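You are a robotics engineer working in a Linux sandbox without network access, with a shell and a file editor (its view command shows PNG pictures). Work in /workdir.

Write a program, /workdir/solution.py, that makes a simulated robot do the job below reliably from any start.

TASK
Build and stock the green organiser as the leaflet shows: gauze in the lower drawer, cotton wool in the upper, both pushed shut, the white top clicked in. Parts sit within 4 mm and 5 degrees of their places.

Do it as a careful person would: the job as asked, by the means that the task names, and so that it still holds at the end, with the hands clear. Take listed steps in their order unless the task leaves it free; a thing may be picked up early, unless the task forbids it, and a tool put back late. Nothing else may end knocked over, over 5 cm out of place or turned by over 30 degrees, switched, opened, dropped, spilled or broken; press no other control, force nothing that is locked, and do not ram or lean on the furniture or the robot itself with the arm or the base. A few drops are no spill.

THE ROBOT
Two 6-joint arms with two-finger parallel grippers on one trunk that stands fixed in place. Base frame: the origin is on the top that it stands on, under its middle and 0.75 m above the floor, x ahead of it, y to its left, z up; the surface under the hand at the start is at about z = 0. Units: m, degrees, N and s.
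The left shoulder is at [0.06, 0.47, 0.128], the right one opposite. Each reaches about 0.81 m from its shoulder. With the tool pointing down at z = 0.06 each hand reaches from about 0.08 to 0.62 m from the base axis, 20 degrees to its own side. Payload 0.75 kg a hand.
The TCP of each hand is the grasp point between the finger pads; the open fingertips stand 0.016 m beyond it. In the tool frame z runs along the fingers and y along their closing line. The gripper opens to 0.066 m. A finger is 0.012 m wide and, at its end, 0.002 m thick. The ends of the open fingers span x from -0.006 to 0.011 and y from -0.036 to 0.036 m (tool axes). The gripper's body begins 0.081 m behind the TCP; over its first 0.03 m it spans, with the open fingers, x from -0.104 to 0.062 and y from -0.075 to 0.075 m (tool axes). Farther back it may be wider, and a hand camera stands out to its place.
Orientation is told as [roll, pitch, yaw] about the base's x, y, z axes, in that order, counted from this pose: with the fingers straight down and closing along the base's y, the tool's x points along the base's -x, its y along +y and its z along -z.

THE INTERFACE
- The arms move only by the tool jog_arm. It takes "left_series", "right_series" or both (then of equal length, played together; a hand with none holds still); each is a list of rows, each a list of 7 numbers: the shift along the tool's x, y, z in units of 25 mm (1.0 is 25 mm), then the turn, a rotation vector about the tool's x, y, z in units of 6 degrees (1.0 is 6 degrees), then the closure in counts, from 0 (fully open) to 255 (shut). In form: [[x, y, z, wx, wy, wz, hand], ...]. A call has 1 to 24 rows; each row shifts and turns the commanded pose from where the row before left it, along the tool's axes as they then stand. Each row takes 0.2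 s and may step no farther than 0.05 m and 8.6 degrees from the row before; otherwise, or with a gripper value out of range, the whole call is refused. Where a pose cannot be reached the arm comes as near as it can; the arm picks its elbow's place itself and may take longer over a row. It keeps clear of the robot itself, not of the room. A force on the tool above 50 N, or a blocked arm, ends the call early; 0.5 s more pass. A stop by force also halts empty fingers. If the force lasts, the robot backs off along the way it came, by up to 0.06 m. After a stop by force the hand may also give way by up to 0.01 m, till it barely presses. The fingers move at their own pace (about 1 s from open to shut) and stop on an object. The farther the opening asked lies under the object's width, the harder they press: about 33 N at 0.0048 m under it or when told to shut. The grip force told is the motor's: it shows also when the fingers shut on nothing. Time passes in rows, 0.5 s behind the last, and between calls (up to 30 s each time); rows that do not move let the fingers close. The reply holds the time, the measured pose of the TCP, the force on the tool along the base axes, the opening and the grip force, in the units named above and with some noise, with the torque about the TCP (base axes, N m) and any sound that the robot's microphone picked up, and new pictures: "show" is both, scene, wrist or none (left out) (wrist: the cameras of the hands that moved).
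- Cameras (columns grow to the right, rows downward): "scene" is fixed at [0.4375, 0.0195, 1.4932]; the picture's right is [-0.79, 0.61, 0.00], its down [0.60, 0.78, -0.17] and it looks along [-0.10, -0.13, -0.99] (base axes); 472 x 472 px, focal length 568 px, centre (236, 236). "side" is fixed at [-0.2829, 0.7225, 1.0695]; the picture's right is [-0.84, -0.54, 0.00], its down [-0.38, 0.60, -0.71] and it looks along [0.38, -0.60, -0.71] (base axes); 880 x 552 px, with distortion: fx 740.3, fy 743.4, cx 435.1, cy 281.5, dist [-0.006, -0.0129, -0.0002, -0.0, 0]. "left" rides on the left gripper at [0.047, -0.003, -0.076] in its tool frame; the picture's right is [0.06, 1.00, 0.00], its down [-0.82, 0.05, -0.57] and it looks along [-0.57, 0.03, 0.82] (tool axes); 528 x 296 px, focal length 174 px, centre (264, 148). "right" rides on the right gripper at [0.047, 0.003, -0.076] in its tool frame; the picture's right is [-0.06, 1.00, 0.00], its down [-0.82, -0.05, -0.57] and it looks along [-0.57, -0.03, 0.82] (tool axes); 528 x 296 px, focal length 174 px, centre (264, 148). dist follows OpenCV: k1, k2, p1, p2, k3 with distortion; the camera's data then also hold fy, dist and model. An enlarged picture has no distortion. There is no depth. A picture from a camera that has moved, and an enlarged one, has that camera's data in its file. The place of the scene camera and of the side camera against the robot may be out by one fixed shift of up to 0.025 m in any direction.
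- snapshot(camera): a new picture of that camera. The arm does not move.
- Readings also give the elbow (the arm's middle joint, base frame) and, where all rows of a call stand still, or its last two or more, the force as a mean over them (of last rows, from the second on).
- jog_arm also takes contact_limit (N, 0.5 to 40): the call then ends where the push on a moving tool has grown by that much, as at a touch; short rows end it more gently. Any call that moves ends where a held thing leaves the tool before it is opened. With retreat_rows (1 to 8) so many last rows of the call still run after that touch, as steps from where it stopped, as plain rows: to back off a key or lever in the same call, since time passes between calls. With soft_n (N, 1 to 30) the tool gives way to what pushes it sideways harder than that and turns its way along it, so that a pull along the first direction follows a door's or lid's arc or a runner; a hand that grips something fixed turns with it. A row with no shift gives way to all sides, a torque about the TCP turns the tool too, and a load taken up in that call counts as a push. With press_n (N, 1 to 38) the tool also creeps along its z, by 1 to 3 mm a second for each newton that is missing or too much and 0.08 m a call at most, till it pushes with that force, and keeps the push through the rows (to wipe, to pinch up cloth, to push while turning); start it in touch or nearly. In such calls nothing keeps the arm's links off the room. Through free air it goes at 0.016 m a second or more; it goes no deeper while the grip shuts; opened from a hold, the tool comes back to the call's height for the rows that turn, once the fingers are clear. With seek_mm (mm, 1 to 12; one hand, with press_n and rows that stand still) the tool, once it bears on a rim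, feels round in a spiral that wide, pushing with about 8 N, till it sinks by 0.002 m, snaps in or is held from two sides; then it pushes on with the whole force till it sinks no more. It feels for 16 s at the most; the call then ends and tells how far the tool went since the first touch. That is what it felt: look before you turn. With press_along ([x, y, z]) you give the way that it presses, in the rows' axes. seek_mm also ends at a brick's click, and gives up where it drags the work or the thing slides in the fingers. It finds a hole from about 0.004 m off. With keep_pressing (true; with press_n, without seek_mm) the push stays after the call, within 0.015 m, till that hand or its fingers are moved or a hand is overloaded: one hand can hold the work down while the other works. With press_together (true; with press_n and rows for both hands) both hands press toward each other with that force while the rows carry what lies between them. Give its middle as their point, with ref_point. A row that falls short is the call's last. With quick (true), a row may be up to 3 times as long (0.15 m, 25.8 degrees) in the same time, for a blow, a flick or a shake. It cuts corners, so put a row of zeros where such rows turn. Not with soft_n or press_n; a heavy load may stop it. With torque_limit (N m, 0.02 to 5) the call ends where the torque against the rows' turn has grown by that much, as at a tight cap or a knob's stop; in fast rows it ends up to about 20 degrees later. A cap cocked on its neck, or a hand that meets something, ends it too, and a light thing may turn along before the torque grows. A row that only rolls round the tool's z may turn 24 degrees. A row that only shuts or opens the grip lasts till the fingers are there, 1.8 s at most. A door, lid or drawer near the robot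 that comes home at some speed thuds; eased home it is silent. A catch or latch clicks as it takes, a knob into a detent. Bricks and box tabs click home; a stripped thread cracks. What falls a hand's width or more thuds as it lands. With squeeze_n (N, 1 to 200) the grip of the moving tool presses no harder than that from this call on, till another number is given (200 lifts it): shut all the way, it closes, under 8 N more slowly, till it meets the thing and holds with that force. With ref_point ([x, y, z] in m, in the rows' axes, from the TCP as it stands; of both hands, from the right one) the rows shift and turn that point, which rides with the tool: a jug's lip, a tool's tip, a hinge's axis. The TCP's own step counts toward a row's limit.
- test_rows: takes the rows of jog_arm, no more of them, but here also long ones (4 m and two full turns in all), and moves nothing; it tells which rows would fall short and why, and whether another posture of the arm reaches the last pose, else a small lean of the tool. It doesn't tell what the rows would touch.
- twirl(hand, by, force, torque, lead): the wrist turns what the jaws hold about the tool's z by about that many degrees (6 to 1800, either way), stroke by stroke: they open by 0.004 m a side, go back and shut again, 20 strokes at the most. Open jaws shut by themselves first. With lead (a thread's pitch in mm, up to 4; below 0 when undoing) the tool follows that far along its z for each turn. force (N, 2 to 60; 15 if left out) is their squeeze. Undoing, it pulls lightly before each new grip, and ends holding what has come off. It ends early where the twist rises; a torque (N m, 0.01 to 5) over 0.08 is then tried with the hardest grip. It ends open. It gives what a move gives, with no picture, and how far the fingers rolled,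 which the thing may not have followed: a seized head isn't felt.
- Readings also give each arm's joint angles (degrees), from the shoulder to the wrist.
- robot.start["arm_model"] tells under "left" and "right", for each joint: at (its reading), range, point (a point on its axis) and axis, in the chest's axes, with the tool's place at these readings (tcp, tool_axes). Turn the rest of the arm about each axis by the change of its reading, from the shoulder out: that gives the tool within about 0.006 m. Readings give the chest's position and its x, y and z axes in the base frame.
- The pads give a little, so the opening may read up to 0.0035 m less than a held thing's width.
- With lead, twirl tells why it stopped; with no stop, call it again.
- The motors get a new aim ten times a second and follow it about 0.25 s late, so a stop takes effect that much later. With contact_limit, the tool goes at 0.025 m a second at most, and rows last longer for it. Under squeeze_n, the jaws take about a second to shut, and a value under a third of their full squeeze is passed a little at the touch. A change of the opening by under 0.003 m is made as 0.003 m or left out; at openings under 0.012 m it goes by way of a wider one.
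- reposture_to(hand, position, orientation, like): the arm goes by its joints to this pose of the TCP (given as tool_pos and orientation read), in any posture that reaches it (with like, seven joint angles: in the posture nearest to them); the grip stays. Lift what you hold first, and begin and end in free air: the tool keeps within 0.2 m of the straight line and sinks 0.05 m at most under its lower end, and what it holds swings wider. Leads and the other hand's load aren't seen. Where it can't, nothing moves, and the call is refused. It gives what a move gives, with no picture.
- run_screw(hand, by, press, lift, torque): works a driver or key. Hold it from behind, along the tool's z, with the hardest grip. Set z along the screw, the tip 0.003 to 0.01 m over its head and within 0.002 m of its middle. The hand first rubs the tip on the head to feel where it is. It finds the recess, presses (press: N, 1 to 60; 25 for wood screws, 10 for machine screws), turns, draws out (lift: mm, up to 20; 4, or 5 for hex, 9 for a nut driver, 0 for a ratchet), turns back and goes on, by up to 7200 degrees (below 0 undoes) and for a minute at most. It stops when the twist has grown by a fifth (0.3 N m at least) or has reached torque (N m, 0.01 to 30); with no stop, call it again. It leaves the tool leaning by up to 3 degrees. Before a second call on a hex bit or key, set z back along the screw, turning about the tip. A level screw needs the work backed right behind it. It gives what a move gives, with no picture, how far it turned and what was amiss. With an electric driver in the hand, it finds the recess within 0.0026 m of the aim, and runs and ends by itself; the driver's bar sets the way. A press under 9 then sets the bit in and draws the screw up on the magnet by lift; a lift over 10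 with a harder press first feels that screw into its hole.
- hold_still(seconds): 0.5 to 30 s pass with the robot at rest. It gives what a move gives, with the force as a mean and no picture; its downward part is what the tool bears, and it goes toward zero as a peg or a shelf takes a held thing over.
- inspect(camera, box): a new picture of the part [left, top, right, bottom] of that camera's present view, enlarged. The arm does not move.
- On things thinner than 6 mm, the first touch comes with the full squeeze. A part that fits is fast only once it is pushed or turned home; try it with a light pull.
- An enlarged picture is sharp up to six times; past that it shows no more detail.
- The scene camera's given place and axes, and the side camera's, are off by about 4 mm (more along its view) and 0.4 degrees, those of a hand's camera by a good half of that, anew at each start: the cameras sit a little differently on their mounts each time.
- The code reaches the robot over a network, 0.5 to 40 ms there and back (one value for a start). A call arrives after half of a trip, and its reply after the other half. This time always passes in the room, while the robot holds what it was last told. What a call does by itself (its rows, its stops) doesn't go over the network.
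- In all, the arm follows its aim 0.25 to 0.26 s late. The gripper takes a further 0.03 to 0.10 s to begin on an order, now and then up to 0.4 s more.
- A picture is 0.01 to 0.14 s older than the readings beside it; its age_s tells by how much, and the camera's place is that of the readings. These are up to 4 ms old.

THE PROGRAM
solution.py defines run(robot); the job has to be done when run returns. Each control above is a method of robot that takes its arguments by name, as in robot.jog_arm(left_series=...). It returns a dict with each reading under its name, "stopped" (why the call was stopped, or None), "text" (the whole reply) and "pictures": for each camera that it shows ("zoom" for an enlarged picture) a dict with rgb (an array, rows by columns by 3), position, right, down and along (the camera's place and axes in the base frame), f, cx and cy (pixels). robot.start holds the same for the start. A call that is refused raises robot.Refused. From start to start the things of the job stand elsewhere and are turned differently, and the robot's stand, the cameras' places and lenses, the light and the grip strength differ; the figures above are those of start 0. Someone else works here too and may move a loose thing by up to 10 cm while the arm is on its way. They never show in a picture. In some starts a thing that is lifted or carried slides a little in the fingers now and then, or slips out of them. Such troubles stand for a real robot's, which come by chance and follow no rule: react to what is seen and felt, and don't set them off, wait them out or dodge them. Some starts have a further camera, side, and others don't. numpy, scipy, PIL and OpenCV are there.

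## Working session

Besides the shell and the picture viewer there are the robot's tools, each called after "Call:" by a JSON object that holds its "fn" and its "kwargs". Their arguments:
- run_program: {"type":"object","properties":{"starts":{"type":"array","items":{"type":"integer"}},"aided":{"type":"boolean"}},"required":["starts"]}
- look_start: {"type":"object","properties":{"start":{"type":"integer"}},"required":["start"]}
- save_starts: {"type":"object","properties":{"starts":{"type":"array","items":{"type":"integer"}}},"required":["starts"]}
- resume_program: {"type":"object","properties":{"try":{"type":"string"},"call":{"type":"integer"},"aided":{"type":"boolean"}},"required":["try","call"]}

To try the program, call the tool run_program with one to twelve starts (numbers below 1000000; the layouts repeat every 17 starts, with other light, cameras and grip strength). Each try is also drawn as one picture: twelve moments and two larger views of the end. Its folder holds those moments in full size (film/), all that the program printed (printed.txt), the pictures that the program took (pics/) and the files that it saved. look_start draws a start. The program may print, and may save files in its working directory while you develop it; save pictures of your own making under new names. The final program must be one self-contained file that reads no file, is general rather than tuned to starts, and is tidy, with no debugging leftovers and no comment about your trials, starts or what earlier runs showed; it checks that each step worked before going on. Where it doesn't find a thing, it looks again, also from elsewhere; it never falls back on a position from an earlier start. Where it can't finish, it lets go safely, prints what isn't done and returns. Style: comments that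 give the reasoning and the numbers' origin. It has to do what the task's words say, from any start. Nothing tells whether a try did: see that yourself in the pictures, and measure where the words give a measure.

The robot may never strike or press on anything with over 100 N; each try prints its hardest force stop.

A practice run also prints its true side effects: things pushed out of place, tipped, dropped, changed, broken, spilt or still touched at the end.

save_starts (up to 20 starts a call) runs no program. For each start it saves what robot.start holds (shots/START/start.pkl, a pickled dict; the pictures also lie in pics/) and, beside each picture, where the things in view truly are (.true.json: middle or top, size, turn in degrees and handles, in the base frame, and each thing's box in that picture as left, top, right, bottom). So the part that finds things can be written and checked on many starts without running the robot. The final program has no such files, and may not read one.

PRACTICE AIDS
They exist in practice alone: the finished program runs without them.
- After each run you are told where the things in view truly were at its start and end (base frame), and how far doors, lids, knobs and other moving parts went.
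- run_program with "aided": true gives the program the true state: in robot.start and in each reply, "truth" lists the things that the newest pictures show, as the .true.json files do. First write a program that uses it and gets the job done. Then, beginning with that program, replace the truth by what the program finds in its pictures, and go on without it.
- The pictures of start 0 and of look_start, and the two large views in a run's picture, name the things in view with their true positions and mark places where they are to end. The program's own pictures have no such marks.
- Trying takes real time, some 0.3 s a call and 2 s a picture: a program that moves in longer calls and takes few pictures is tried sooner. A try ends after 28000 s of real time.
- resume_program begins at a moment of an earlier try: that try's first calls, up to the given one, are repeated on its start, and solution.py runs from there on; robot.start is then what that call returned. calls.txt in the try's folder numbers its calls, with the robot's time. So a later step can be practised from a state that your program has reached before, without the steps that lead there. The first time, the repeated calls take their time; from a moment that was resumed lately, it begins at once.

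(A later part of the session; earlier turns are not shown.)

View /workdir/v/out.png

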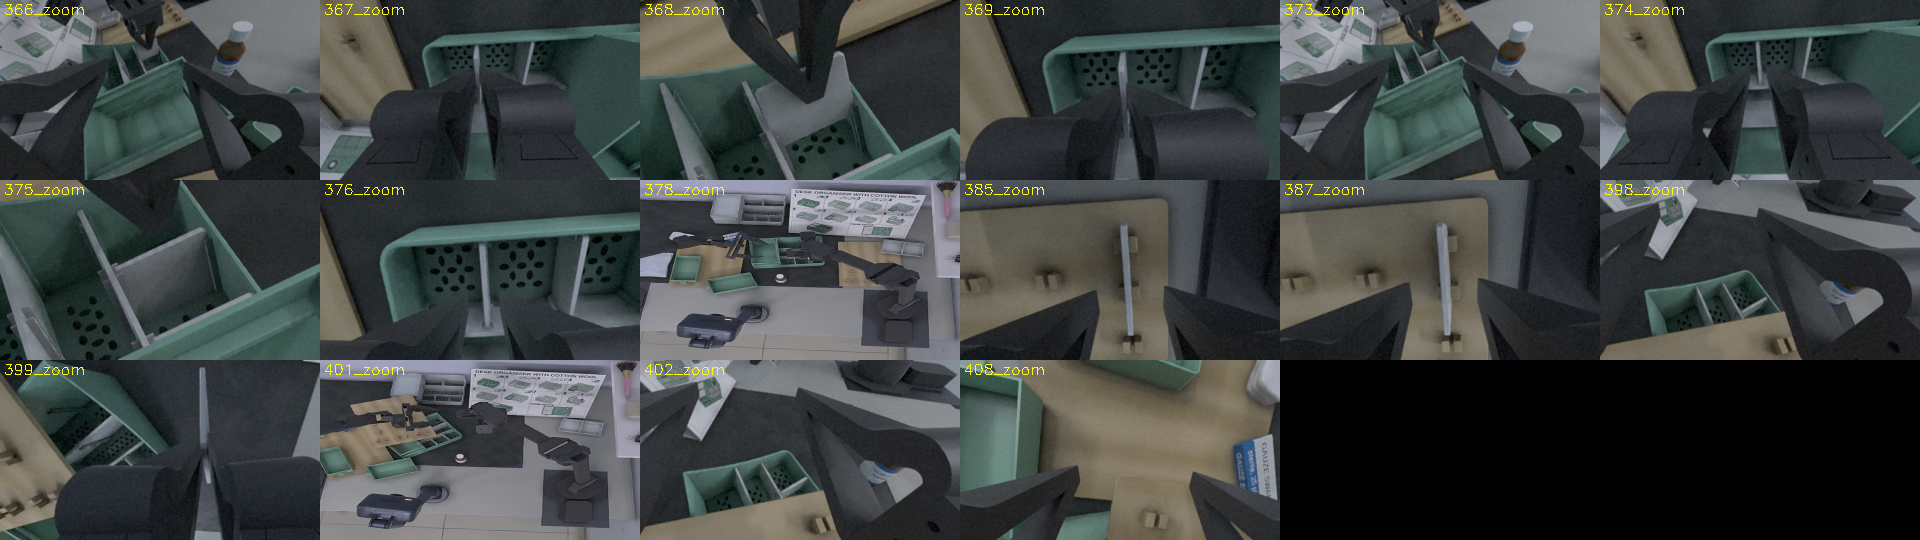

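```bash
cd /workdir && wc -l src/*.py && sed -n 1,330p src/m_jobs.py
```

```text
   129 src/a_geometry.py
   179 src/b_shapes.py
   155 src/c_models.py
   318 src/d_vision.py
   102 src/e_body.py
    67 src/f_world.py
   327 src/g_arm.py
   153 src/h_bench.py
   162 src/i_watch.py
   208 src/k_survey.py
   392 src/m_jobs.py
   387 src/n_parts.py
    39 src/z_main.py
  2618 total


# --------------------------------------------------------------------------------------
# Taking a thing and putting it in its place
# --------------------------------------------------------------------------------------

LIFT = shift(z=26 * MM)          # clears the boards and the rack's pegs
SHUT_TIPS = box((-6 * MM, 6 * MM), (-2.4 * MM, 2.4 * MM), (TIP,))
AWKWARD = 10                     # a plan that costs more strains the arm or the grip
FINGER_POINTS = box((-0.02, 0.02), (-0.02, 0.02), (0,))


def rate(arm, costs, tools, stages, enough=40):
    """Adds to each option's cost the strain and the tightness of its row of tool poses; infinite if it won't do.
    A stage is a slice of the rows, with the hand and the obstacles that it has to clear there.
    The options are tried in the order of their promise, till enough good ones are found."""
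    rated = np.full(len(costs), np.inf)
    if not len(costs):
        return rated
    q = arm.chain.joints(np.array(tools))
    promise = costs + arm.strain(q).max(1)
    promise[np.abs(np.diff(q, axis=1)).max((1, 2)) > 60 * DEG] = np.inf
    order = np.argsort(promise)[:np.isfinite(promise).sum()]
    for first in range(0, len(order), 30):
        if np.isfinite(rated).sum() < enough:
            batch = order[first:first + 30]
            rated[batch] = promise[batch]
            for part, hand, obstacles in stages:
                if len(batch):
                    room = arm.clearance(q[batch, part].reshape(-1, 6), hand, obstacles).reshape(len(batch), -1).min(1)
                    rated[batch] += np.where(room < 0.8 * MM, np.inf, 2 * (1 - room / FREE) ** 2)
                    batch = batch[np.isfinite(rated[batch])]
    return rated


def cheapest(options, limit=np.inf):
    """The rest of the option whose first item, its cost, is least."""
    cost, *rest = min(options, key=lambda option: option[0], default=[np.inf])
    if cost >= limit:
        raise Setback("no arm can get there")
    return rest


def let_go(arm):
    """Takes a held thing back to where it was picked up. With no way there, it is lowered onto what is under it."""
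    thing, (lifted, gripped) = arm.hand.load, arm.hand.source @ inverse(arm.hand.grip)
    try:
        q = arm.chain.joints(lifted)
        arm.travel(*cheapest([(arm.strain(q), q)]))
        arm.steer(lifted, FINGER_POINTS, np.eye(3) / MM)
    except Setback:
        gripped = shift(z=gripped[2, 3] - arm.tool[2, 3]) @ arm.tool
    down = arm.line(arm.tool, gripped, 2 * MM)
    free = (arm.strain(down) < np.inf) & (arm.clearance(down, arm.hand, arm.bench.fixtures[1:] + arm.bench.things) > 0)
    if free[0]:
        arm.glide(arm.chain.tool(down[free.cumprod().sum() - 1]), speed=0.02, in_air=False, may_stop=False)
    arm.back_out(arm.hand.opening + 14 * MM)
    thing.haunts = [thing.pose]
    arm.bench.lose(thing)


class Job:
    """Subclasses give the grasps and the ways. A way is a row of the thing's poses in the shell:
    in free air, hovering just before it enters, at the entrance, and on to where it is let go."""

    opening, release = 28 * MM, 16 * MM   # of the fingers, to take the thing and to let it go
    squeeze = 200                         # N; 200 is no limit
    wall = 4.5 * MM                       # if it is held by a wall, the most that this may read in the grip
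    stirred = True                        # whether it is stirred if it snags
    shortfall = 3.5                       # mm by which it may lag on its way in without having snagged
    lean = 1                              # degrees by which it may stand askew before it is taken
    turns = HALF_TURNS                    # that leave the thing as it is
    slants = (30, 58)                     # of the watching camera, in degrees from straight down
    allowed = (0.6, 0.6, 1.5)             # mm along the shell's axes by which the thing may miss before it enters
    play = ((3, 2), (9, 6))               # mm and degrees by which it settles when let go: as a rule, and at worst
    tolerance = (3.5, 3.5, 3.5)           # mm by which it may seem off when it is home; the cameras err by up to 3

    def __init__(self, bench, thing):
        self.bench, self.shell, self.thing = bench, bench.shell, thing
        self.arm = self.grasp = self.way = self.watch = None
        self.shell_corners = self.grip = None   # as they were when the way was chosen
        self.cramped = False              # whether the thing lies under the shelf or nearly so
        self.failed = []                  # grasps that have been tried in vain
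        self.errands = 0                  # moves that have been made to prepare this job

    # ---- planning

    def pinches(self, edge, depth, yaw=0, cost=0.0, tilts=range(-60, 61, 10), leans=(0,)):
        """Costs and tool poses (thing's frame) with the fingertips `depth` beyond a point of its upper edge.
        A tilt keeps the pads flat on the thing; a lean does not."""
        return [(cost + (tilt / 50) ** 2 + (lean / 7) ** 2, self.thing.at(*edge) @ turn(EZ, yaw * DEG) @ turn(EX, lean * DEG)
                 @ turn(EY, tilt * DEG) @ DOWN @ flip @ shift(z=depth - TIP))
                for tilt in tilts for lean in leans for flip in HALF_TURNS]

    def settled(self, grasp):
        """A wall turns till it lies flat between the pads."""
        closing = grasp[:3, 1]
        return pose(grasp[:3, 3], rot(np.cross(closing, closing.round())) @ grasp[:3, :3]) if self.wall else grasp

    def leading_points(self):
        """The corners of what enters first (thing's frame)."""
        low, high = self.thing.solids.low, self.thing.solids.high
        return box((low[0], high[0]), (low[1], high[1]), (0, min(high[2], 25 * MM)))

    def taking(self, arm, grasp):
        tool = self.thing.pose @ grasp
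        depth = self.shell.corners[:, 2].max() - self.thing.corners[:, 2].min() if self.bench.in_shell(self.thing) else 0
        # Under the shelf the elbow has no room to rise, so there the thing is lifted slantwise, the way the hand came.
        lift = shift(*tool[:2, 2] * BACK[2, 3] * self.cramped, max(LIFT[2, 3], depth + 10 * MM))
        return [arm.chain.eased(tool @ BACK), tool, arm.chain.eased(lift @ tool)]

    def putting(self, arm, grasp, way):
        above = shift(z=max(0, self.shell.solids.high[2] + 18 * MM - way[0][2, 3])) @ way[0]
        tools = self.shell.pose @ np.array([above, *way]) @ grasp
        return [*map(arm.chain.eased, tools[:2]), *tools[2:], arm.chain.eased(tools[-1] @ BACK)]

    def misgiving(self, grasp):
        """What speaks against a grasp as the thing lies. The pads should close along a level line, or they would
        tip it; near the shelf, the hand should come from the open side; and what has failed may fail again."""
        tool = inverse(self.bench.workplace) @ self.thing.pose @ grasp
        failures = sum(grasp[:3, 2] @ other[:3, 2] > 0.9 for other in self.failed)
        return 10 * tool[2, 1] ** 2 + 4 * (0.8 + tool[1, 2]) * self.cramped + 4 * failures

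    def open_ways(self, obstacles):
        near = [body for body in self.bench.around_shell if body in obstacles]
        return [(cost, np.array(way) @ symmetry) for cost, way in self.ways()
                if not any(meet(body, self.thing.placed(self.shell.pose @ T)) for body in near for T in way)
                for symmetry in self.turns]

    def options(self, arm, grasps, ways, obstacles):
        pairs = [(cost + more, grasp, way) for cost, grasp in grasps if cost < np.inf for more, way in ways]
        costs = rate(arm, [pair[0] for pair in pairs], [self.putting(arm, self.settled(grasp), way) for _, grasp, way in pairs],
                     [(slice(None), Hand(self.release), obstacles)], 80)
        return [(cost, arm, *pair[1:]) for cost, pair in zip(costs, pairs)]

    def plan(self, limit=np.inf, ignored=()):
        """Chooses the arm, the grasp and the way. Returns the bodies that they will fill."""
        bench, thing = self.bench, self.thing
        table, *obstacles = [body for body in bench.bodies(but=thing) if body not in ignored]
        ways = self.open_ways(obstacles)
        self.cramped = apply(inverse(bench.workplace), thing.centre)[1] < 60 * MM and thing.shape in HANDLING
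        costs, grasps = zip(*[(cost + self.misgiving(grasp), grasp) for cost, grasp in self.grasps()])
        # Nothing else may be where the fingers will shut, so that space is reckoned like a load.
        mouth = Body(Solids([box((-6 * MM, 6 * MM), (-self.opening / 2, self.opening / 2), (-TIP, TIP))]), pose())
        stages = [(slice(2), Hand(self.opening), [table, thing, *bench.boards]),
                  (slice(3), Hand(self.opening, mouth, pose()), [body for body in obstacles if body not in bench.boards])]
        options = []
        for arm in bench.arms:
            rated = rate(arm, costs, [self.taking(arm, grasp) for grasp in grasps], stages, 150)
            options += self.options(arm, zip(rated, grasps), ways, [table, *obstacles])
        self.arm, self.grasp, self.way = cheapest(options, limit)
        tools = self.taking(self.arm, self.grasp) + self.putting(self.arm, self.settled(self.grasp), self.way)
        postures = self.arm.chain.joints(np.array(tools))
        return self.arm.bodies(postures, Hand(self.opening)) + [thing.placed(self.shell.pose @ T) for T in self.way]

    def try_plan(self, limit=np.inf, ignored=()):
        with suppress(Setback):
            return self.plan(limit, ignored)
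        return []

    def prepare(self):
        """Plans, or returns an errand that has to come first: to move what is in the way,
        to bring the thing into better reach, or to shift the shell."""
        bench, thing = self.bench, self.thing
        if self.try_plan(AWKWARD):
            return None
        others = [other for other in bench.loose if other is not thing and other.shape in HANDLING]
        needed = self.try_plan(AWKWARD, others)
        errands = [SetAside(HANDLING[other.shape](bench, other), needed)
                   for other in others if any(meet(other, body) for body in needed)]
        if not needed and self.open_ways(bench.fixtures + bench.boards):
            errands = [SetAside(self, []) if thing.shape in HANDLING else ShiftRack(self)]
        shifts = [ShiftShell(self, [] if needed else others)]
        shifts += [ShiftShell(errand, []) for errand in errands if isinstance(errand, SetAside)]
        for errand in errands + shifts if self.errands < 3 else shifts[:1] + errands:
            if errand.try_plan():
                self.errands += 1
                return errand
        self.plan()
        return None

    # ---- taking

    def sight(self, reach):
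        thing = self.thing
        view = self.bench.look(self.arm, thing.corners, 15 * MM)
        leaning = swivelled(thing.pose, thing.centre, thing.pose[:3, 0], range(-2 * self.lean, 2 * self.lean + 1, 2))
        fit = locate(view, thing, doubt((4, 4, 2), (self.lean, 1, 2), about=thing.solids.middle), reach, leaning)
        if fit.match < 0.35 or thing.shape in LIKENESS and fit.has_slid(thing.shape):
            self.bench.lose(thing)
            raise Setback(f"the {thing.name} is not where it was")
        thing.pose = fit.pose

    def take(self):
        arm, thing = self.arm, self.thing
        thing.haunts = [thing.pose]
        self.failed.append(self.grasp)
        above = [arm.chain.eased(thing.pose @ self.grasp @ shift(z=-back)) for back in (0.11, 0.085, 0.06, 0.035, 0)]
        above = arm.chain.joints(np.array(above))
        arm.other.give_way(arm.bodies(above, Hand(), 25 * MM))
        free = arm.is_free(above, arm.obstacles(), Hand()) & (arm.strain(above) < np.inf)
        if free[:3].any():
            arm.travel(above[free.argmax()])
            arm.set_opening(FULL_OPENING)
        else:
            arm.set_opening(self.opening)
            arm.travel(above[3])
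        self.sight(30)
        arm.set_opening(self.opening)
        arm.glide(self.taking(arm, self.grasp)[0], speed=0.1)
        self.sight(0)
        before, goal, lifted = self.taking(arm, self.grasp)
        arm.steer(before, FINGER_POINTS, goal[:3, :3] / (3 * MM, 1.5 * MM, 5 * MM))
        with arm.venture():
            arm.glide(goal)
            arm.steer(goal, FINGER_POINTS, goal[:3, :3] / (2 * MM, 1 * MM, 1.5 * MM))
            arm.set_opening(0, squeeze_n=self.squeeze)
            if not (EMPTY < arm.hand.opening < self.wall if self.wall else arm.hand.opening > 14 * MM):
                arm.set_opening(self.opening)
                raise Setback(f"the fingers did not shut on the {thing.name} alone")
        # The pads centre and square the thing; what the hand missed by in their plane stays.
        miss = numbers(inverse(goal) @ arm.tool) * (1, 0, 1, 0, 1, 0)
        arm.hand.load, arm.hand.grip = thing, inverse(self.settled(self.grasp) @ small(miss))
        lifted = lifted @ inverse(goal) @ arm.tool
        arm.hand.source = [lifted, arm.tool] @ arm.hand.grip
        arm.glide(lifted, speed=0.04)
        self.failed.pop()

    # ---- putting

    def tool_for(self, place):
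        if not self.bench.holds(self.thing):   # between two moves, no stop tells of that
            raise Setback("it has slipped from the fingers")
        return self.shell.pose @ place @ inverse(self.arm.hand.grip)

    def misses(self, place, points=None):
        """By how much points of the thing (else the leading ones) miss a place, along the shell's axes."""
        points = self.leading_points() if points is None else points
        return apply(inverse(self.shell.pose) @ self.thing.pose, points) - apply(place, points)

    @property
    def gauge(self):
        return self.shell.pose[:3, :3] / self.allowed / MM

    def measure(self, shell_only=False):
        self.watch.measure(shell_only)
        if np.abs(self.shell.corners - self.shell_corners).max() > 18 * MM:
            raise Setback("the shell has moved")
        if self.bench.holds(self.thing) and gap(self.grip, self.arm.hand.grip)[1] > 15 * DEG:
            raise Setback("it has swivelled in the fingers")

    def bring_over(self):
        """Chooses the way anew for the grip as it is, and takes the thing to above it. Returns the way's postures."""
        arm, obstacles = self.arm, self.bench.bodies(but=self.thing)
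        actual, planned = inverse(arm.hand.grip), self.settled(self.grasp)
        # The plan has some room to spare, so it still holds for a grip that is close to the planned one.
        close = all(np.less(gap(actual, planned), (5 * MM, 5 * DEG)))
        grasps = [(0, actual), (AWKWARD, planned)][:1 + close]
        try:
            _, grasp, self.way = cheapest(self.options(arm, grasps, self.open_ways(obstacles), obstacles))
        except Setback:
            self.failed.append(self.grasp)
            let_go(arm)
            raise
        postures = arm.chain.joints(np.array(self.putting(arm, grasp, self.way)))
        arm.other.give_way(arm.bodies(postures, arm.hand, 15 * MM))
        arm.travel(postures[0])
        return postures

    def carry(self):
        arm, postures = self.arm, self.bring_over()
        self.shell_corners, self.grip, self.thing.haunts = self.shell.corners, arm.hand.grip, [self.shell.pose @ self.home]
        self.watch = Watch(self, self.shell.pose @ self.way[2], [postures[3], *postures], self.leading_points(), self.gauge)
        if sweep(*postures[:2]) > 10 * MM:
            self.measure(shell_only=True)
            arm.glide(arm.chain.eased(self.tool_for(self.way[0])), speed=0.1)
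        self.measure()
        arm.steer(arm.chain.eased(self.tool_for(self.way[0])), apply(arm.hand.grip, self.leading_points()), np.eye(3) / (6 * MM))

    def steer_to(self, place, slack=1):
        self.arm.steer(self.tool_for(place), apply(self.arm.hand.grip, self.leading_points()), self.gauge / slack)

    def hover(self, place):
        """Brings the thing to a place in free air, as the cameras see it."""
        for slack in (3, 1, 1):
            if np.abs(self.misses(place)).max() > 3 * MM:
                self.steer_to(place, slack)
                self.measure()
        self.steer_to(place)

    def advance(self, places):
        """Goes through the poses and tells whether the thing has got that far."""
        onward = unit(places[-1][:3, 3] - self.way[1][:3, 3]).round()
        stirs = [shift(2 * MM * math.cos(k * math.pi / 2), 2 * MM * math.sin(k * math.pi / 2)) @ places[-1] for k in range(7)]
        for path in (places, [*stirs, places[-1]])[:1 + self.stirred]:
            self.arm.glide(*map(self.tool_for, path), speed=0.02, in_air=False)
            self.measure()
            misses = self.misses(places[-1])
            misses -= np.outer((misses @ onward).clip(0), onward)   # farther in does no harm
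            if (np.abs(misses) < np.maximum(self.tolerance, self.shortfall) * MM).all():
                return True
        return False

    def enter(self, *steps):
        for _ in range(4):
            self.hover(self.way[1])
            before = self.arm.tool
            with self.arm.venture():
                if all(self.advance(places) for places in steps):
                    return
            self.arm.glide(before, speed=0.03, in_air=False)
            self.measure()
        raise Setback(f"the {self.thing.name} does not go in")

    def leave(self, place):
        self.arm.glide(self.tool_for(place), speed=0.04, in_air=False)
        self.arm.back_out(self.release)

    def reach_for(self, point, stroke, lean):
        """Brings shut fingertips before a point (mm) of the thing, to push it by a stroke (shell's frame).
        The fingers had best point along `lean`. Returns the tool's pose at the touch."""
        bench, thing, axes = self.bench, self.thing, self.shell.pose[:3, :3]
        along, options = unit(axes @ stroke), []

        def tools(hand):
            touch = pose((thing.pose @ thing.at(*point))[:3, 3]) @ hand
            return [LIFT @ pose(-15 * MM * along) @ touch, pose(-8 * MM * along) @ touch, touch, pose(axes @ stroke) @ touch]

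        costs, hands = [], []
        for tilt, bearing, spin in itertools.product(range(4, 61, 8), range(0, 360, 20), range(0, 360, 45)):
```

```bash
cd /workdir && awk '/^class DividerJob/,/^class DrawerJob/' src/n_parts.py; cat e215.py; cat mk.sh
```

```text
class DividerJob(Job):
    lean = 3                              # it sits loosely between the pegs
    play = (((0.8, 2, 3), (2, 1, 1)), ((0, 6, 9), (6, 1, 4)))   # lengthwise the walls leave it no room

    def __init__(self, bench, thing, divider):
        super().__init__(bench, thing)
        self.divider = divider
        self.home = self.place(FLOOR)
        if 0 in divider.grooves:   # it is held by the ribs in its middle
            self.opening, self.release, self.wall = 34 * MM, 22 * MM, 13 * MM
        # Beside its grooves, it would stand over 5 mm off.
        self.allowed, self.tolerance = ((0.6, 1.2, 1.2), (6, 3.5, 3.5)) if divider.grooves else ((1.2, 0.5, 1.2), (3.5, 6, 3.5))

    def grasps(self):
        # Held off its middle, it can swing down. The fingers are some 22 mm wide at the edge, and must not half cover a rib.
        # They lean only as a last resort: that can jam the divider between its pegs, so that their board is lifted.
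        spots = {0: (-8, 0, 8), 1: (-34, -22, 0, 22, 34), 2: (-46, 0, 46)}[len(self.divider.grooves)]
        return [grasp for x in spots for depth, cost in ((20 * MM, 0), (14 * MM, 0.4)) for lean in range(-8, 9, 4)
                for grasp in self.pinches((x, 0, self.divider.height), depth, 0, cost + abs(x) / 16 + AWKWARD * bool(lean),
                                          range(-48, 49, 4), (lean,))]

    def place(self, z, toward_wall=0.0):
        x, y, yaw = self.divider.seat
        return self.shell.at(*((x, y) + np.array(self.divider.wall) * toward_wall), z) @ turn(EZ, yaw * DEG)

    def ways(self):
        edge, place = self.divider.edge, self.place
        return [(0, [place(RIM + 18 if any(self.divider.wall) else edge + 30, -8), place(edge + 4, -2.5), place(edge + 2.5, 1),
                     place(edge - 7, 0.8), place(self.divider.mouth - 10), place(FLOOR)])]

    def put(self):
        self.carry()
        way = self.way
        self.enter(*([way[2:4], way[4:5]] if self.divider.grooves else [way[2:5]]))
        self.leave(way[5])
        self.measure()


class DrawerJob(Job):
def main(robot):
    b = resumed(robot, '/workdir/runs/036_start215/s350.pkl')
    T = {t.name: t for t in b.things + b.lost}
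    for job in (DrawerJob(b, T['lower drawer']), DrawerJob(b, T['upper drawer'], RAIL)): job.do()
    clear_view(b); verdict(robot)
#!/bin/bash
cd /workdir; 
cat src/[a-z]_*.py dev_truth.py dev_tail.py ${1:-e.py} > solution.py; python3 -c "import solution"
```

```bash
cd /workdir && sed -n 330,392p src/m_jobs.py; cat src/g_arm.py
```

```text
        for tilt, bearing, spin in itertools.product(range(4, 61, 8), range(0, 360, 20), range(0, 360, 45)):
            hand = turn(EZ, bearing * DEG) @ turn(EX, tilt * DEG) @ DOWN @ turn(EZ, spin * DEG)
            tips, aslant = apply(hand, SHUT_TIPS), math.acos(hand[:3, 2] @ unit(axes @ lean))
            if aslant < 45 * DEG and hand[:3, 2] @ along > 0.4:
                costs.append((aslant / (35 * DEG)) ** 2)
                hands.append(pose(-tips[tips @ along > (tips @ along).max() - 1 * MM].mean(0)) @ hand)
        stages = [(slice(4), Hand(0), bench.bodies(but=thing)), (slice(2), Hand(0), [thing])]
        for arm in bench.arms:
            options += zip(rate(arm, costs, [tools(hand) for hand in hands], stages), itertools.repeat(arm), hands)
        self.arm, hand = arm, _ = cheapest(options)
        postures = arm.chain.joints(np.array(tools(hand)))
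        arm.other.give_way(arm.bodies(postures, Hand(0), 10 * MM))
        arm.set_opening(0, squeeze_n=200)
        if arm.hand.opening > EMPTY:
            arm.back_out(self.release)
            raise Setback("something was still between the fingers")
        arm.travel(postures[0])
        self.shell_corners = self.shell.corners
        self.watch = Watch(self, self.shell.pose @ self.home, [postures[2], *postures], thing.solids.bounds, np.eye(3))
        self.measure()
        _, before, touch, _ = tools(hand)
        arm.glide(before)
        arm.steer(before, [TIP * EZ], np.eye(3) / (2 * MM))
        return touch

    # ---- the whole

    def offset(self):
        """How far the thing's corners lie from home at most, along each of the shell's axes (mm)."""
        return min((np.abs(self.misses(self.home @ T, self.thing.solids.bounds)).max(0) for T in self.turns), key=norm) / MM

    def is_home(self):
        return (self.offset() < self.tolerance).all()

    def needs_push(self):
        return False

    def do(self):
        bench, in_doubt, setbacks = self.bench, True, []
        for _ in range(20):
            try:
                if in_doubt or self.thing in bench.lost:
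                    roll_call(bench)
                in_doubt = False
                if self.thing in bench.lost or self.shell in bench.lost:
                    break
                if bench.holds(self.thing):
                    self.put()
                elif self.is_home():
                    return
                elif self.needs_push():
                    self.push()
                elif errand := self.prepare():
                    errand.do()
                else:
                    self.take()
            except Setback as setback:
                print(f"{self.thing.name}: {setback}")
                in_doubt = True
                setbacks.append(str(setback))
                if setbacks.count(str(setback)) > 3:
                    break
        raise Setback(f"the {self.thing.name} could not be {'found' if self.thing in bench.lost else 'put in its place'}")


# --------------------------------------------------------------------------------------
# Moving an arm. Postures and poses are the true ones, that is, the readings plus the joints' offsets.
# --------------------------------------------------------------------------------------

ROW_TIME, MAX_ROWS = 0.2, 23   # a call's 24th row is kept for settling
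ROW_UNITS = np.repeat([25 * MM, 6 * DEG], 3)
FULL_OPENING = 66 * MM
EMPTY = 0.7 * MM         # the thinnest wall reads more than twice this in the grip
FRICTION = np.array([0.12, 0.62, 0.45, 0.03, 0.2, 0.2]) * DEG   # how far each joint trails its aim
STIFFNESS = np.array([43, 265, 227, 78, 37, 10])                # N m per radian by which a joint is held off its aim
SCATTER = 0.12 * DEG     # a joint sticks and slips, so each of its moves ends about this far off
FREE = 14 * MM           # room kept on the way through open air
BACK = shift(z=-35 * MM)   # along the tool: takes the fingertips off what they held


@dataclass
class Hand:
    opening: float = FULL_OPENING
    load: Thing = None
    grip: np.ndarray = None       # the load's pose in the tool frame
    source: np.ndarray = None     # the load's poses just above where it was taken, and there


class Arm:
    def __init__(self, bench, name):
        self.bench, self.name = bench, name
        start = bench.robot.start
        self.chain = Chain(start["arm_model"][name], np.array(start["chest position"]))
        self.hand, self.closure = Hand(), 0
        self.offsets = np.zeros(6)
        self.take_readings(start)
        self.given_mount = inverse(self.read_tool) @ given_camera(start["pictures"][name])
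        self.mount = self.given_mount
        self.berth = 15 * MM      # till the offsets are known
        self.forget_command()

    def take_readings(self, reply):
        roll, pitch, yaw = np.radians(reply[self.name + "_orientation"])
        self.read_tool = pose(reply[self.name + "_tool_pos"], rot(EZ * yaw) @ rot(EY * pitch) @ rot(EX * roll)) @ DOWN
        self.hand.opening = max(reply[self.name + "_gripper_width"], 0.0)
        load = self.hand.load
        if load and self.hand.opening < EMPTY:
            self.hand.load = None
            self.bench.lose(load)
        elif load:
            load.pose = self.tool @ self.hand.grip

    def forget_command(self):
        """At the start, after a stop and after rows that fell short, the robot's aim is about where the tool is."""
        self.command, self.droop = self.read_tool, np.zeros(6)

    @property
    def joints(self):
        return self.chain.joints(self.read_tool) + self.offsets

    @property
    def tool(self):
        return self.chain.tool(self.joints)

    @property
    def other(self):
        return next(arm for arm in self.bench.arms if arm is not self)

    def strain(self, q):
        return strain(q - self.offsets)

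    # ---- room

    def parts(self, postures, hand):
        upper, fore, tool = self.chain.frames(np.atleast_2d(postures))
        parts = [(UPPER_ARM, upper), (FOREARM, fore), (OUTRIGGER, tool), (PALM, tool), (fingers(round(hand.opening / MM)), tool)]
        return parts + ([(hand.load.solids, tool @ hand.grip)] if hand.load else [])

    def bodies(self, postures=None, hand=None, berth=0.0):
        parts = self.parts(self.joints if postures is None else postures, hand or Hand(self.hand.opening))
        return [Body(solids, T, berth + self.berth) for solids, poses in parts for T in poses]

    def obstacles(self):
        return self.bench.bodies() + self.other.bodies(berth=6 * MM)

    def clearance(self, postures, hand, obstacles, enough=FREE):
        """For each posture, the least room around the arm and its load, up to `enough`."""
        parts = self.parts(postures, hand)
        least = FOREARM.gaps(OUTRIGGER, inverse(parts[1][1]) @ parts[2][1], 1 * MM) + enough - 1 * MM
        for body in obstacles:
            if body is not hand.load:
                back, berth = inverse(body.pose), math.hypot(body.berth, self.berth)
                for solids, poses in parts[1:] if body.solids is PEDESTAL else parts:
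                    least = np.minimum(least, body.solids.gaps(solids, back @ poses, enough + berth) - berth)
        return least

    def is_free(self, postures, obstacles, hand=None):
        return self.clearance(postures, hand or self.hand, obstacles) > FREE - 0.1 * MM

    # ---- rows

    def jog(self, rows, **options):
        reply = self.bench.call("jog_arm", **{self.name + "_series": rows}, **options)
        if reply["stopped"] or "out of reach" in reply["text"]:
            self.forget_command()
        return reply

    def follow(self, postures, in_air=True, may_stop=True):
        """One row for each posture and one to settle. Each joint's aim leads it by its friction and droop."""
        start, here, side, rows = self.joints, self.joints, np.zeros(6), []
        trust = np.where(np.abs(postures[-1] - here) > 4 * DEG, 0.7, 0.3)
        for q in (*postures, postures[-1]):
            moves = np.abs(q - here) > 0.04 * DEG
            here, side = np.where(moves, q, here), np.where(moves, np.sign(q - here), side)
            aim = self.chain.tool(here - self.offsets + self.droop + side * FRICTION)
            step = numbers(inverse(self.command) @ aim)
            step /= max(1, norm(step[:3]) / (49 * MM), norm(step[3:]) / (8.4 * DEG))   # the longest row allowed
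            rows.append([*map(float, step / ROW_UNITS), self.closure])
            self.command = self.command @ small(step)
        reply = self.jog(rows)
        if reply["stopped"] and may_stop:
            if "left the tool" not in reply["stopped"]:   # else the way back would lead onto what has fallen
                self.back_off([start, *postures])
            raise Setback(f"the {self.name} arm was {reply['stopped']}")
        if in_air:
            self.droop += trust * np.abs(side) * np.clip(here - self.joints, -1.5 * DEG, 1.5 * DEG)
        return reply

    def back_off(self, postures):
        """Goes back the way it came, and from now on keeps farther from the furniture that was near."""
        here = self.joints
        for body in self.bench.fixtures[1:]:
            body.berth += 5 * MM * (not self.is_free(here, [body])[0])
        self.follow(postures[max(sweep(postures, here).argmin() - 1, 0)::-1], in_air=False, may_stop=False)

    def swing(self, goal):
        """Straight through joint space, easing in and out."""
        start = self.joints
        tools = self.chain.tool(np.linspace(start, goal, 11))
        pace = np.max([np.divide(gap(a, b), (34 * MM, 6 * DEG)) for a, b in zip(tools, tools[1:])]) * 10
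        calls = math.ceil(pace / (MAX_ROWS - 3) + 1e-9)
        for end in np.linspace(start, goal, calls + 1)[1:]:
            rows = np.arange(math.ceil(pace / calls) + 2)
            speed = np.minimum(np.minimum(rows + 1, rows[::-1] + 1), 3)
            self.follow(self.joints + np.outer(np.cumsum(speed) / speed.sum(), end - self.joints))

    def line(self, start, goal, step, turn_step=4 * DEG):
        distance, angle = gap(start, goal)
        count = max(1, math.ceil(max(distance / step, angle / turn_step)))
        return self.chain.joints(np.array([between(start, goal, (k + 1) / count) for k in range(count)]))

    def glide(self, *goals, speed=0.06, **options):
        """The tool goes along straight lines."""
        postures = np.vstack([self.line(a, b, speed * ROW_TIME) for a, b in zip((self.tool, *goals), goals)])
        for part in np.array_split(postures, math.ceil(len(postures) / MAX_ROWS)):
            self.follow(part, **options)

    def steer(self, goal, points, gauge):
        """Corrects till the points (tool frame) are where the goal has them, by as few joints as will do.
        The gauge is a matrix that turns a miss into parts of what is allowed."""
        def misses(q):
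            return ((apply(goal, points) - apply(self.chain.tool(q), points)) @ gauge).ravel()

        for _ in range(8):
            here, miss = self.joints, misses(self.joints)
            if np.abs(miss).max() < 1:
                return
            if sweep(here, self.chain.joints(goal)) > 12 * MM:
                self.glide(goal)
                continue
            rates = np.transpose([(miss - misses(here + 1e-4 * axis)) / 1e-4 for axis in np.eye(6)])
            choices = []
            for used in itertools.product((1, 0), repeat=6):
                change = np.linalg.lstsq(rates * used, miss, rcond=1e-3)[0]
                choices.append((norm(miss - rates @ change) ** 2 + norm(rates * used * SCATTER) ** 2, change))
            change = min(choices, key=lambda choice: choice[0])[1]
            if not change.any():
                return
            self.follow([here + change])

    def press(self, force):
        """Leans the fingertips on what they touch and eases off again. Each joint's aim is moved by just
        what gives its share of the force, so that nothing is pushed sideways."""
        here = self.joints
        tips = apply_each(self.chain.tool(here + 1e-4 * np.eye(6)), TIP * EZ[None])[:, 0]
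        torques = (tips - apply(self.tool, TIP * EZ)) @ force / 1e-4
        return self.follow(here + np.outer(np.r_[0.1:1:8j, 1, 1, 1:0:5j], torques / STIFFNESS), in_air=False)

    @contextmanager
    def venture(self):
        """Whatever is done within, a setback brings the tool straight back to where it is now."""
        start = self.tool
        try:
            yield
        except Setback:
            self.glide(start, speed=0.03, in_air=False)
            raise

    def set_opening(self, opening, **options):
        closure = round(255 * (1 - min(opening / FULL_OPENING, 1)))
        if closure != self.closure:
            self.closure = closure
            self.jog([[0.0] * 6 + [closure]], **options)

    def back_out(self, opening):
        self.hand.load = None
        self.set_opening(opening)
        self.glide(self.chain.eased(self.tool @ BACK), in_air=False)

    # ---- routes

    def stations(self, count):
        """Random easy postures with the hand above the clutter."""
        random = self.bench.random
        places = self.chain.shoulder * (1, 1, 0) + random.uniform((-0.16, -0.5, CLUTTER + 0.04), (0.44, 0.5, 0.38), (count, 3))
        q = self.chain.joints(np.array([pose(p, rot(np.r_[random.normal(0, 0.35, 2), 0]) @ rot(EZ * random.uniform(-4, 4))) @ DOWN
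                                        for p in places]))
        return q[self.strain(q) < 1]

    def travel(self, goal):
        if sweep(goal, self.joints) > 2 * MM:
            for q in Router(self, goal).route():
                self.swing(q)

    def travel_to_any(self, postures, reserved=()):
        """Goes to the first of the postures that is free, also of the reserved bodies, and within reach."""
        obstacles = self.obstacles() + list(reserved)
        free = (q for q in postures if self.strain(q) < np.inf and self.is_free(q, obstacles)[0])
        for q in itertools.islice(free, 3):
            try:
                return self.travel(q)
            except Setback:
                continue
        raise Setback(f"no free place for the {self.name} arm")

    def give_way(self, reserved):
        """Leaves the reserved bodies' space, if it can with 50 mm to spare."""
        if not self.is_free(self.joints, reserved)[0]:
            stations = self.stations(800)
            room = self.clearance(stations, self.hand, reserved, 50 * MM)
            self.travel_to_any(stations[np.argsort(sweep(stations, self.joints) - 10 * room)], reserved)

    def viewpoints(self, target, distances, slants, count=800):
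        """Postures that put the target into the upper half of the picture, which the fingers leave clear."""
        random = self.bench.random
        tools = [pose(target) @ turn(EZ, random.uniform(-math.pi, math.pi)) @ turn(EY, random.uniform(*slants) * DEG)
                 @ shift(z=random.uniform(*distances)) @ DOWN @ turn(EZ, random.uniform(-math.pi, math.pi))
                 @ turn(EX, -18 * DEG) @ inverse(self.mount) for _ in range(count)]
        q = self.chain.joints(np.array(tools))
        return q[self.strain(q) < 1]


class Router:
    """Finds postures for an arm to swing through; if it can, over the clutter, which may have been moved."""

    STEP = 12 * MM

    def __init__(self, arm, goal):
        self.arm, self.ends, obstacles = arm, np.array([arm.joints, goal]), arm.obstacles()
        # What the arm seems to be in already is reckoned apart, or that would excuse it from clearing the rest.
        entered = [body for body in obstacles if arm.clearance(arm.joints, arm.hand, [body])[0] < 0]
        self.groups = [(group, arm.clearance(self.ends, arm.hand, group).clip((-np.inf, 0)) - 1.5 * MM)
                       for group in ([body for body in obstacles if body not in entered], *zip(entered))]
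        self.growth, self.plenty = 0.06, FREE - 0.1 * MM

    def roomy(self, q):
        """Near a tight end, less room will do."""
        gain = self.growth * sweep(q[:, None], self.ends)
        return np.all([self.arm.clearance(q, self.arm.hand, group) >= (rooms + gain).min(1).clip(max=self.plenty)
                       for group, rooms in self.groups], axis=0)

    def passes(self, a, b):
        q = np.linspace(a, b, 3 + int(sweep(a, b) / self.STEP))
        return all(self.roomy(q[k::3]).all() for k in range(3))

    def raised(self, q):
        arm = self.arm
        lowest = min(apply(poses[0], solids.corners)[:, 2].min() for solids, poses in arm.parts(q, arm.hand)[2:])
        for rise in np.arange(arm.bench.table + CLUTTER + FREE - lowest, 10 * MM, -30 * MM):
            higher = arm.chain.joints(shift(z=rise) @ arm.chain.tool(q))
            if arm.strain(higher) < np.inf and self.passes(q, higher):
                return [q, higher]
        return [q]

    def targets(self, routes):
        """Postures anywhere, and around the ends of the routes."""
        arm, random = self.arm, self.arm.bench.random
        tips = np.array([routes[k][-1] for k in random.integers(len(routes), size=30)])
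        nudges = np.array([pose(step) for step in random.normal(0, 0.07, (len(tips), 3))])
        q = np.vstack([arm.stations(30), arm.chain.joints(nudges @ arm.chain.tool(tips)),
                       tips + random.normal(0, 20 * DEG, tips.shape) * random.integers(2, size=tips.shape)])
        return q[arm.strain(q) < np.inf]

    def grow(self, routes, targets):
        """Adds to the routes the nearest one's extension toward each target, as far as there is room. Returns these."""
        tips = np.array([route[-1] for route in routes])
        nearest = sweep(targets[:, None], tips).argmin(1)
        ends, going = tips[nearest], np.arange(len(targets))
        while len(going):
            parts = (np.arange(4) * self.STEP / (sweep(targets[going], ends[going])[:, None] + 1e-9)).clip(max=1)
            q = ends[going, None] + parts[..., None] * (targets - ends)[going, None]
            steps = self.roomy(q[:, 1:].reshape(-1, 6)).reshape(-1, 3).cumprod(1).sum(1)
            ends[going] = q[np.arange(len(q)), steps]
            going = going[(steps == 3) & (parts[:, 3] < 1)]
        longer = [routes[k] + [end] for k, end in zip(nearest, ends)]
        routes += [route for route in longer if sweep(*route[-2:]) > MM]
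        return longer

    def shortened(self, route):
        short, rest = route[:1], route[1:]
        while rest:
            k = next((k for k in range(len(rest) - 1, 0, -1) if self.passes(short[-1], rest[k])), 0)
            short, rest = short + [rest[k]], rest[k + 1:]
        return short

    def route(self):
        if sweep(*self.ends) < 0.1 and self.passes(*self.ends):
            return self.ends[1:]
        out, home = map(self.raised, self.ends)
        if self.passes(out[-1], home[-1]):
            return out[1:] + home[::-1]
        # Two trees of routes grow from the ends by turns, till they meet. Each round settles for less room.
        trees = [out, out[:1]], [home, home[:1]]
        for k, (self.growth, self.plenty) in enumerate(np.linspace((self.growth, self.plenty), (0, -0.7 * self.arm.berth), 40)):
            grown = self.grow(trees[k % 2], self.targets(trees[k % 2]))
            answers = self.grow(trees[1 - k % 2], np.array([route[-1] for route in grown]))
            whole = [(a + b[-2::-1])[::(-1) ** k] for a, b in zip(grown, answers) if sweep(a[-1], b[-1]) < MM]
            if whole:
                return self.shortened(min(whole, key=lambda route: sweep(route[1:], route[:-1]).sum()))[1:]
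        raise Setback(f"no free way for the {self.arm.name} arm")
```

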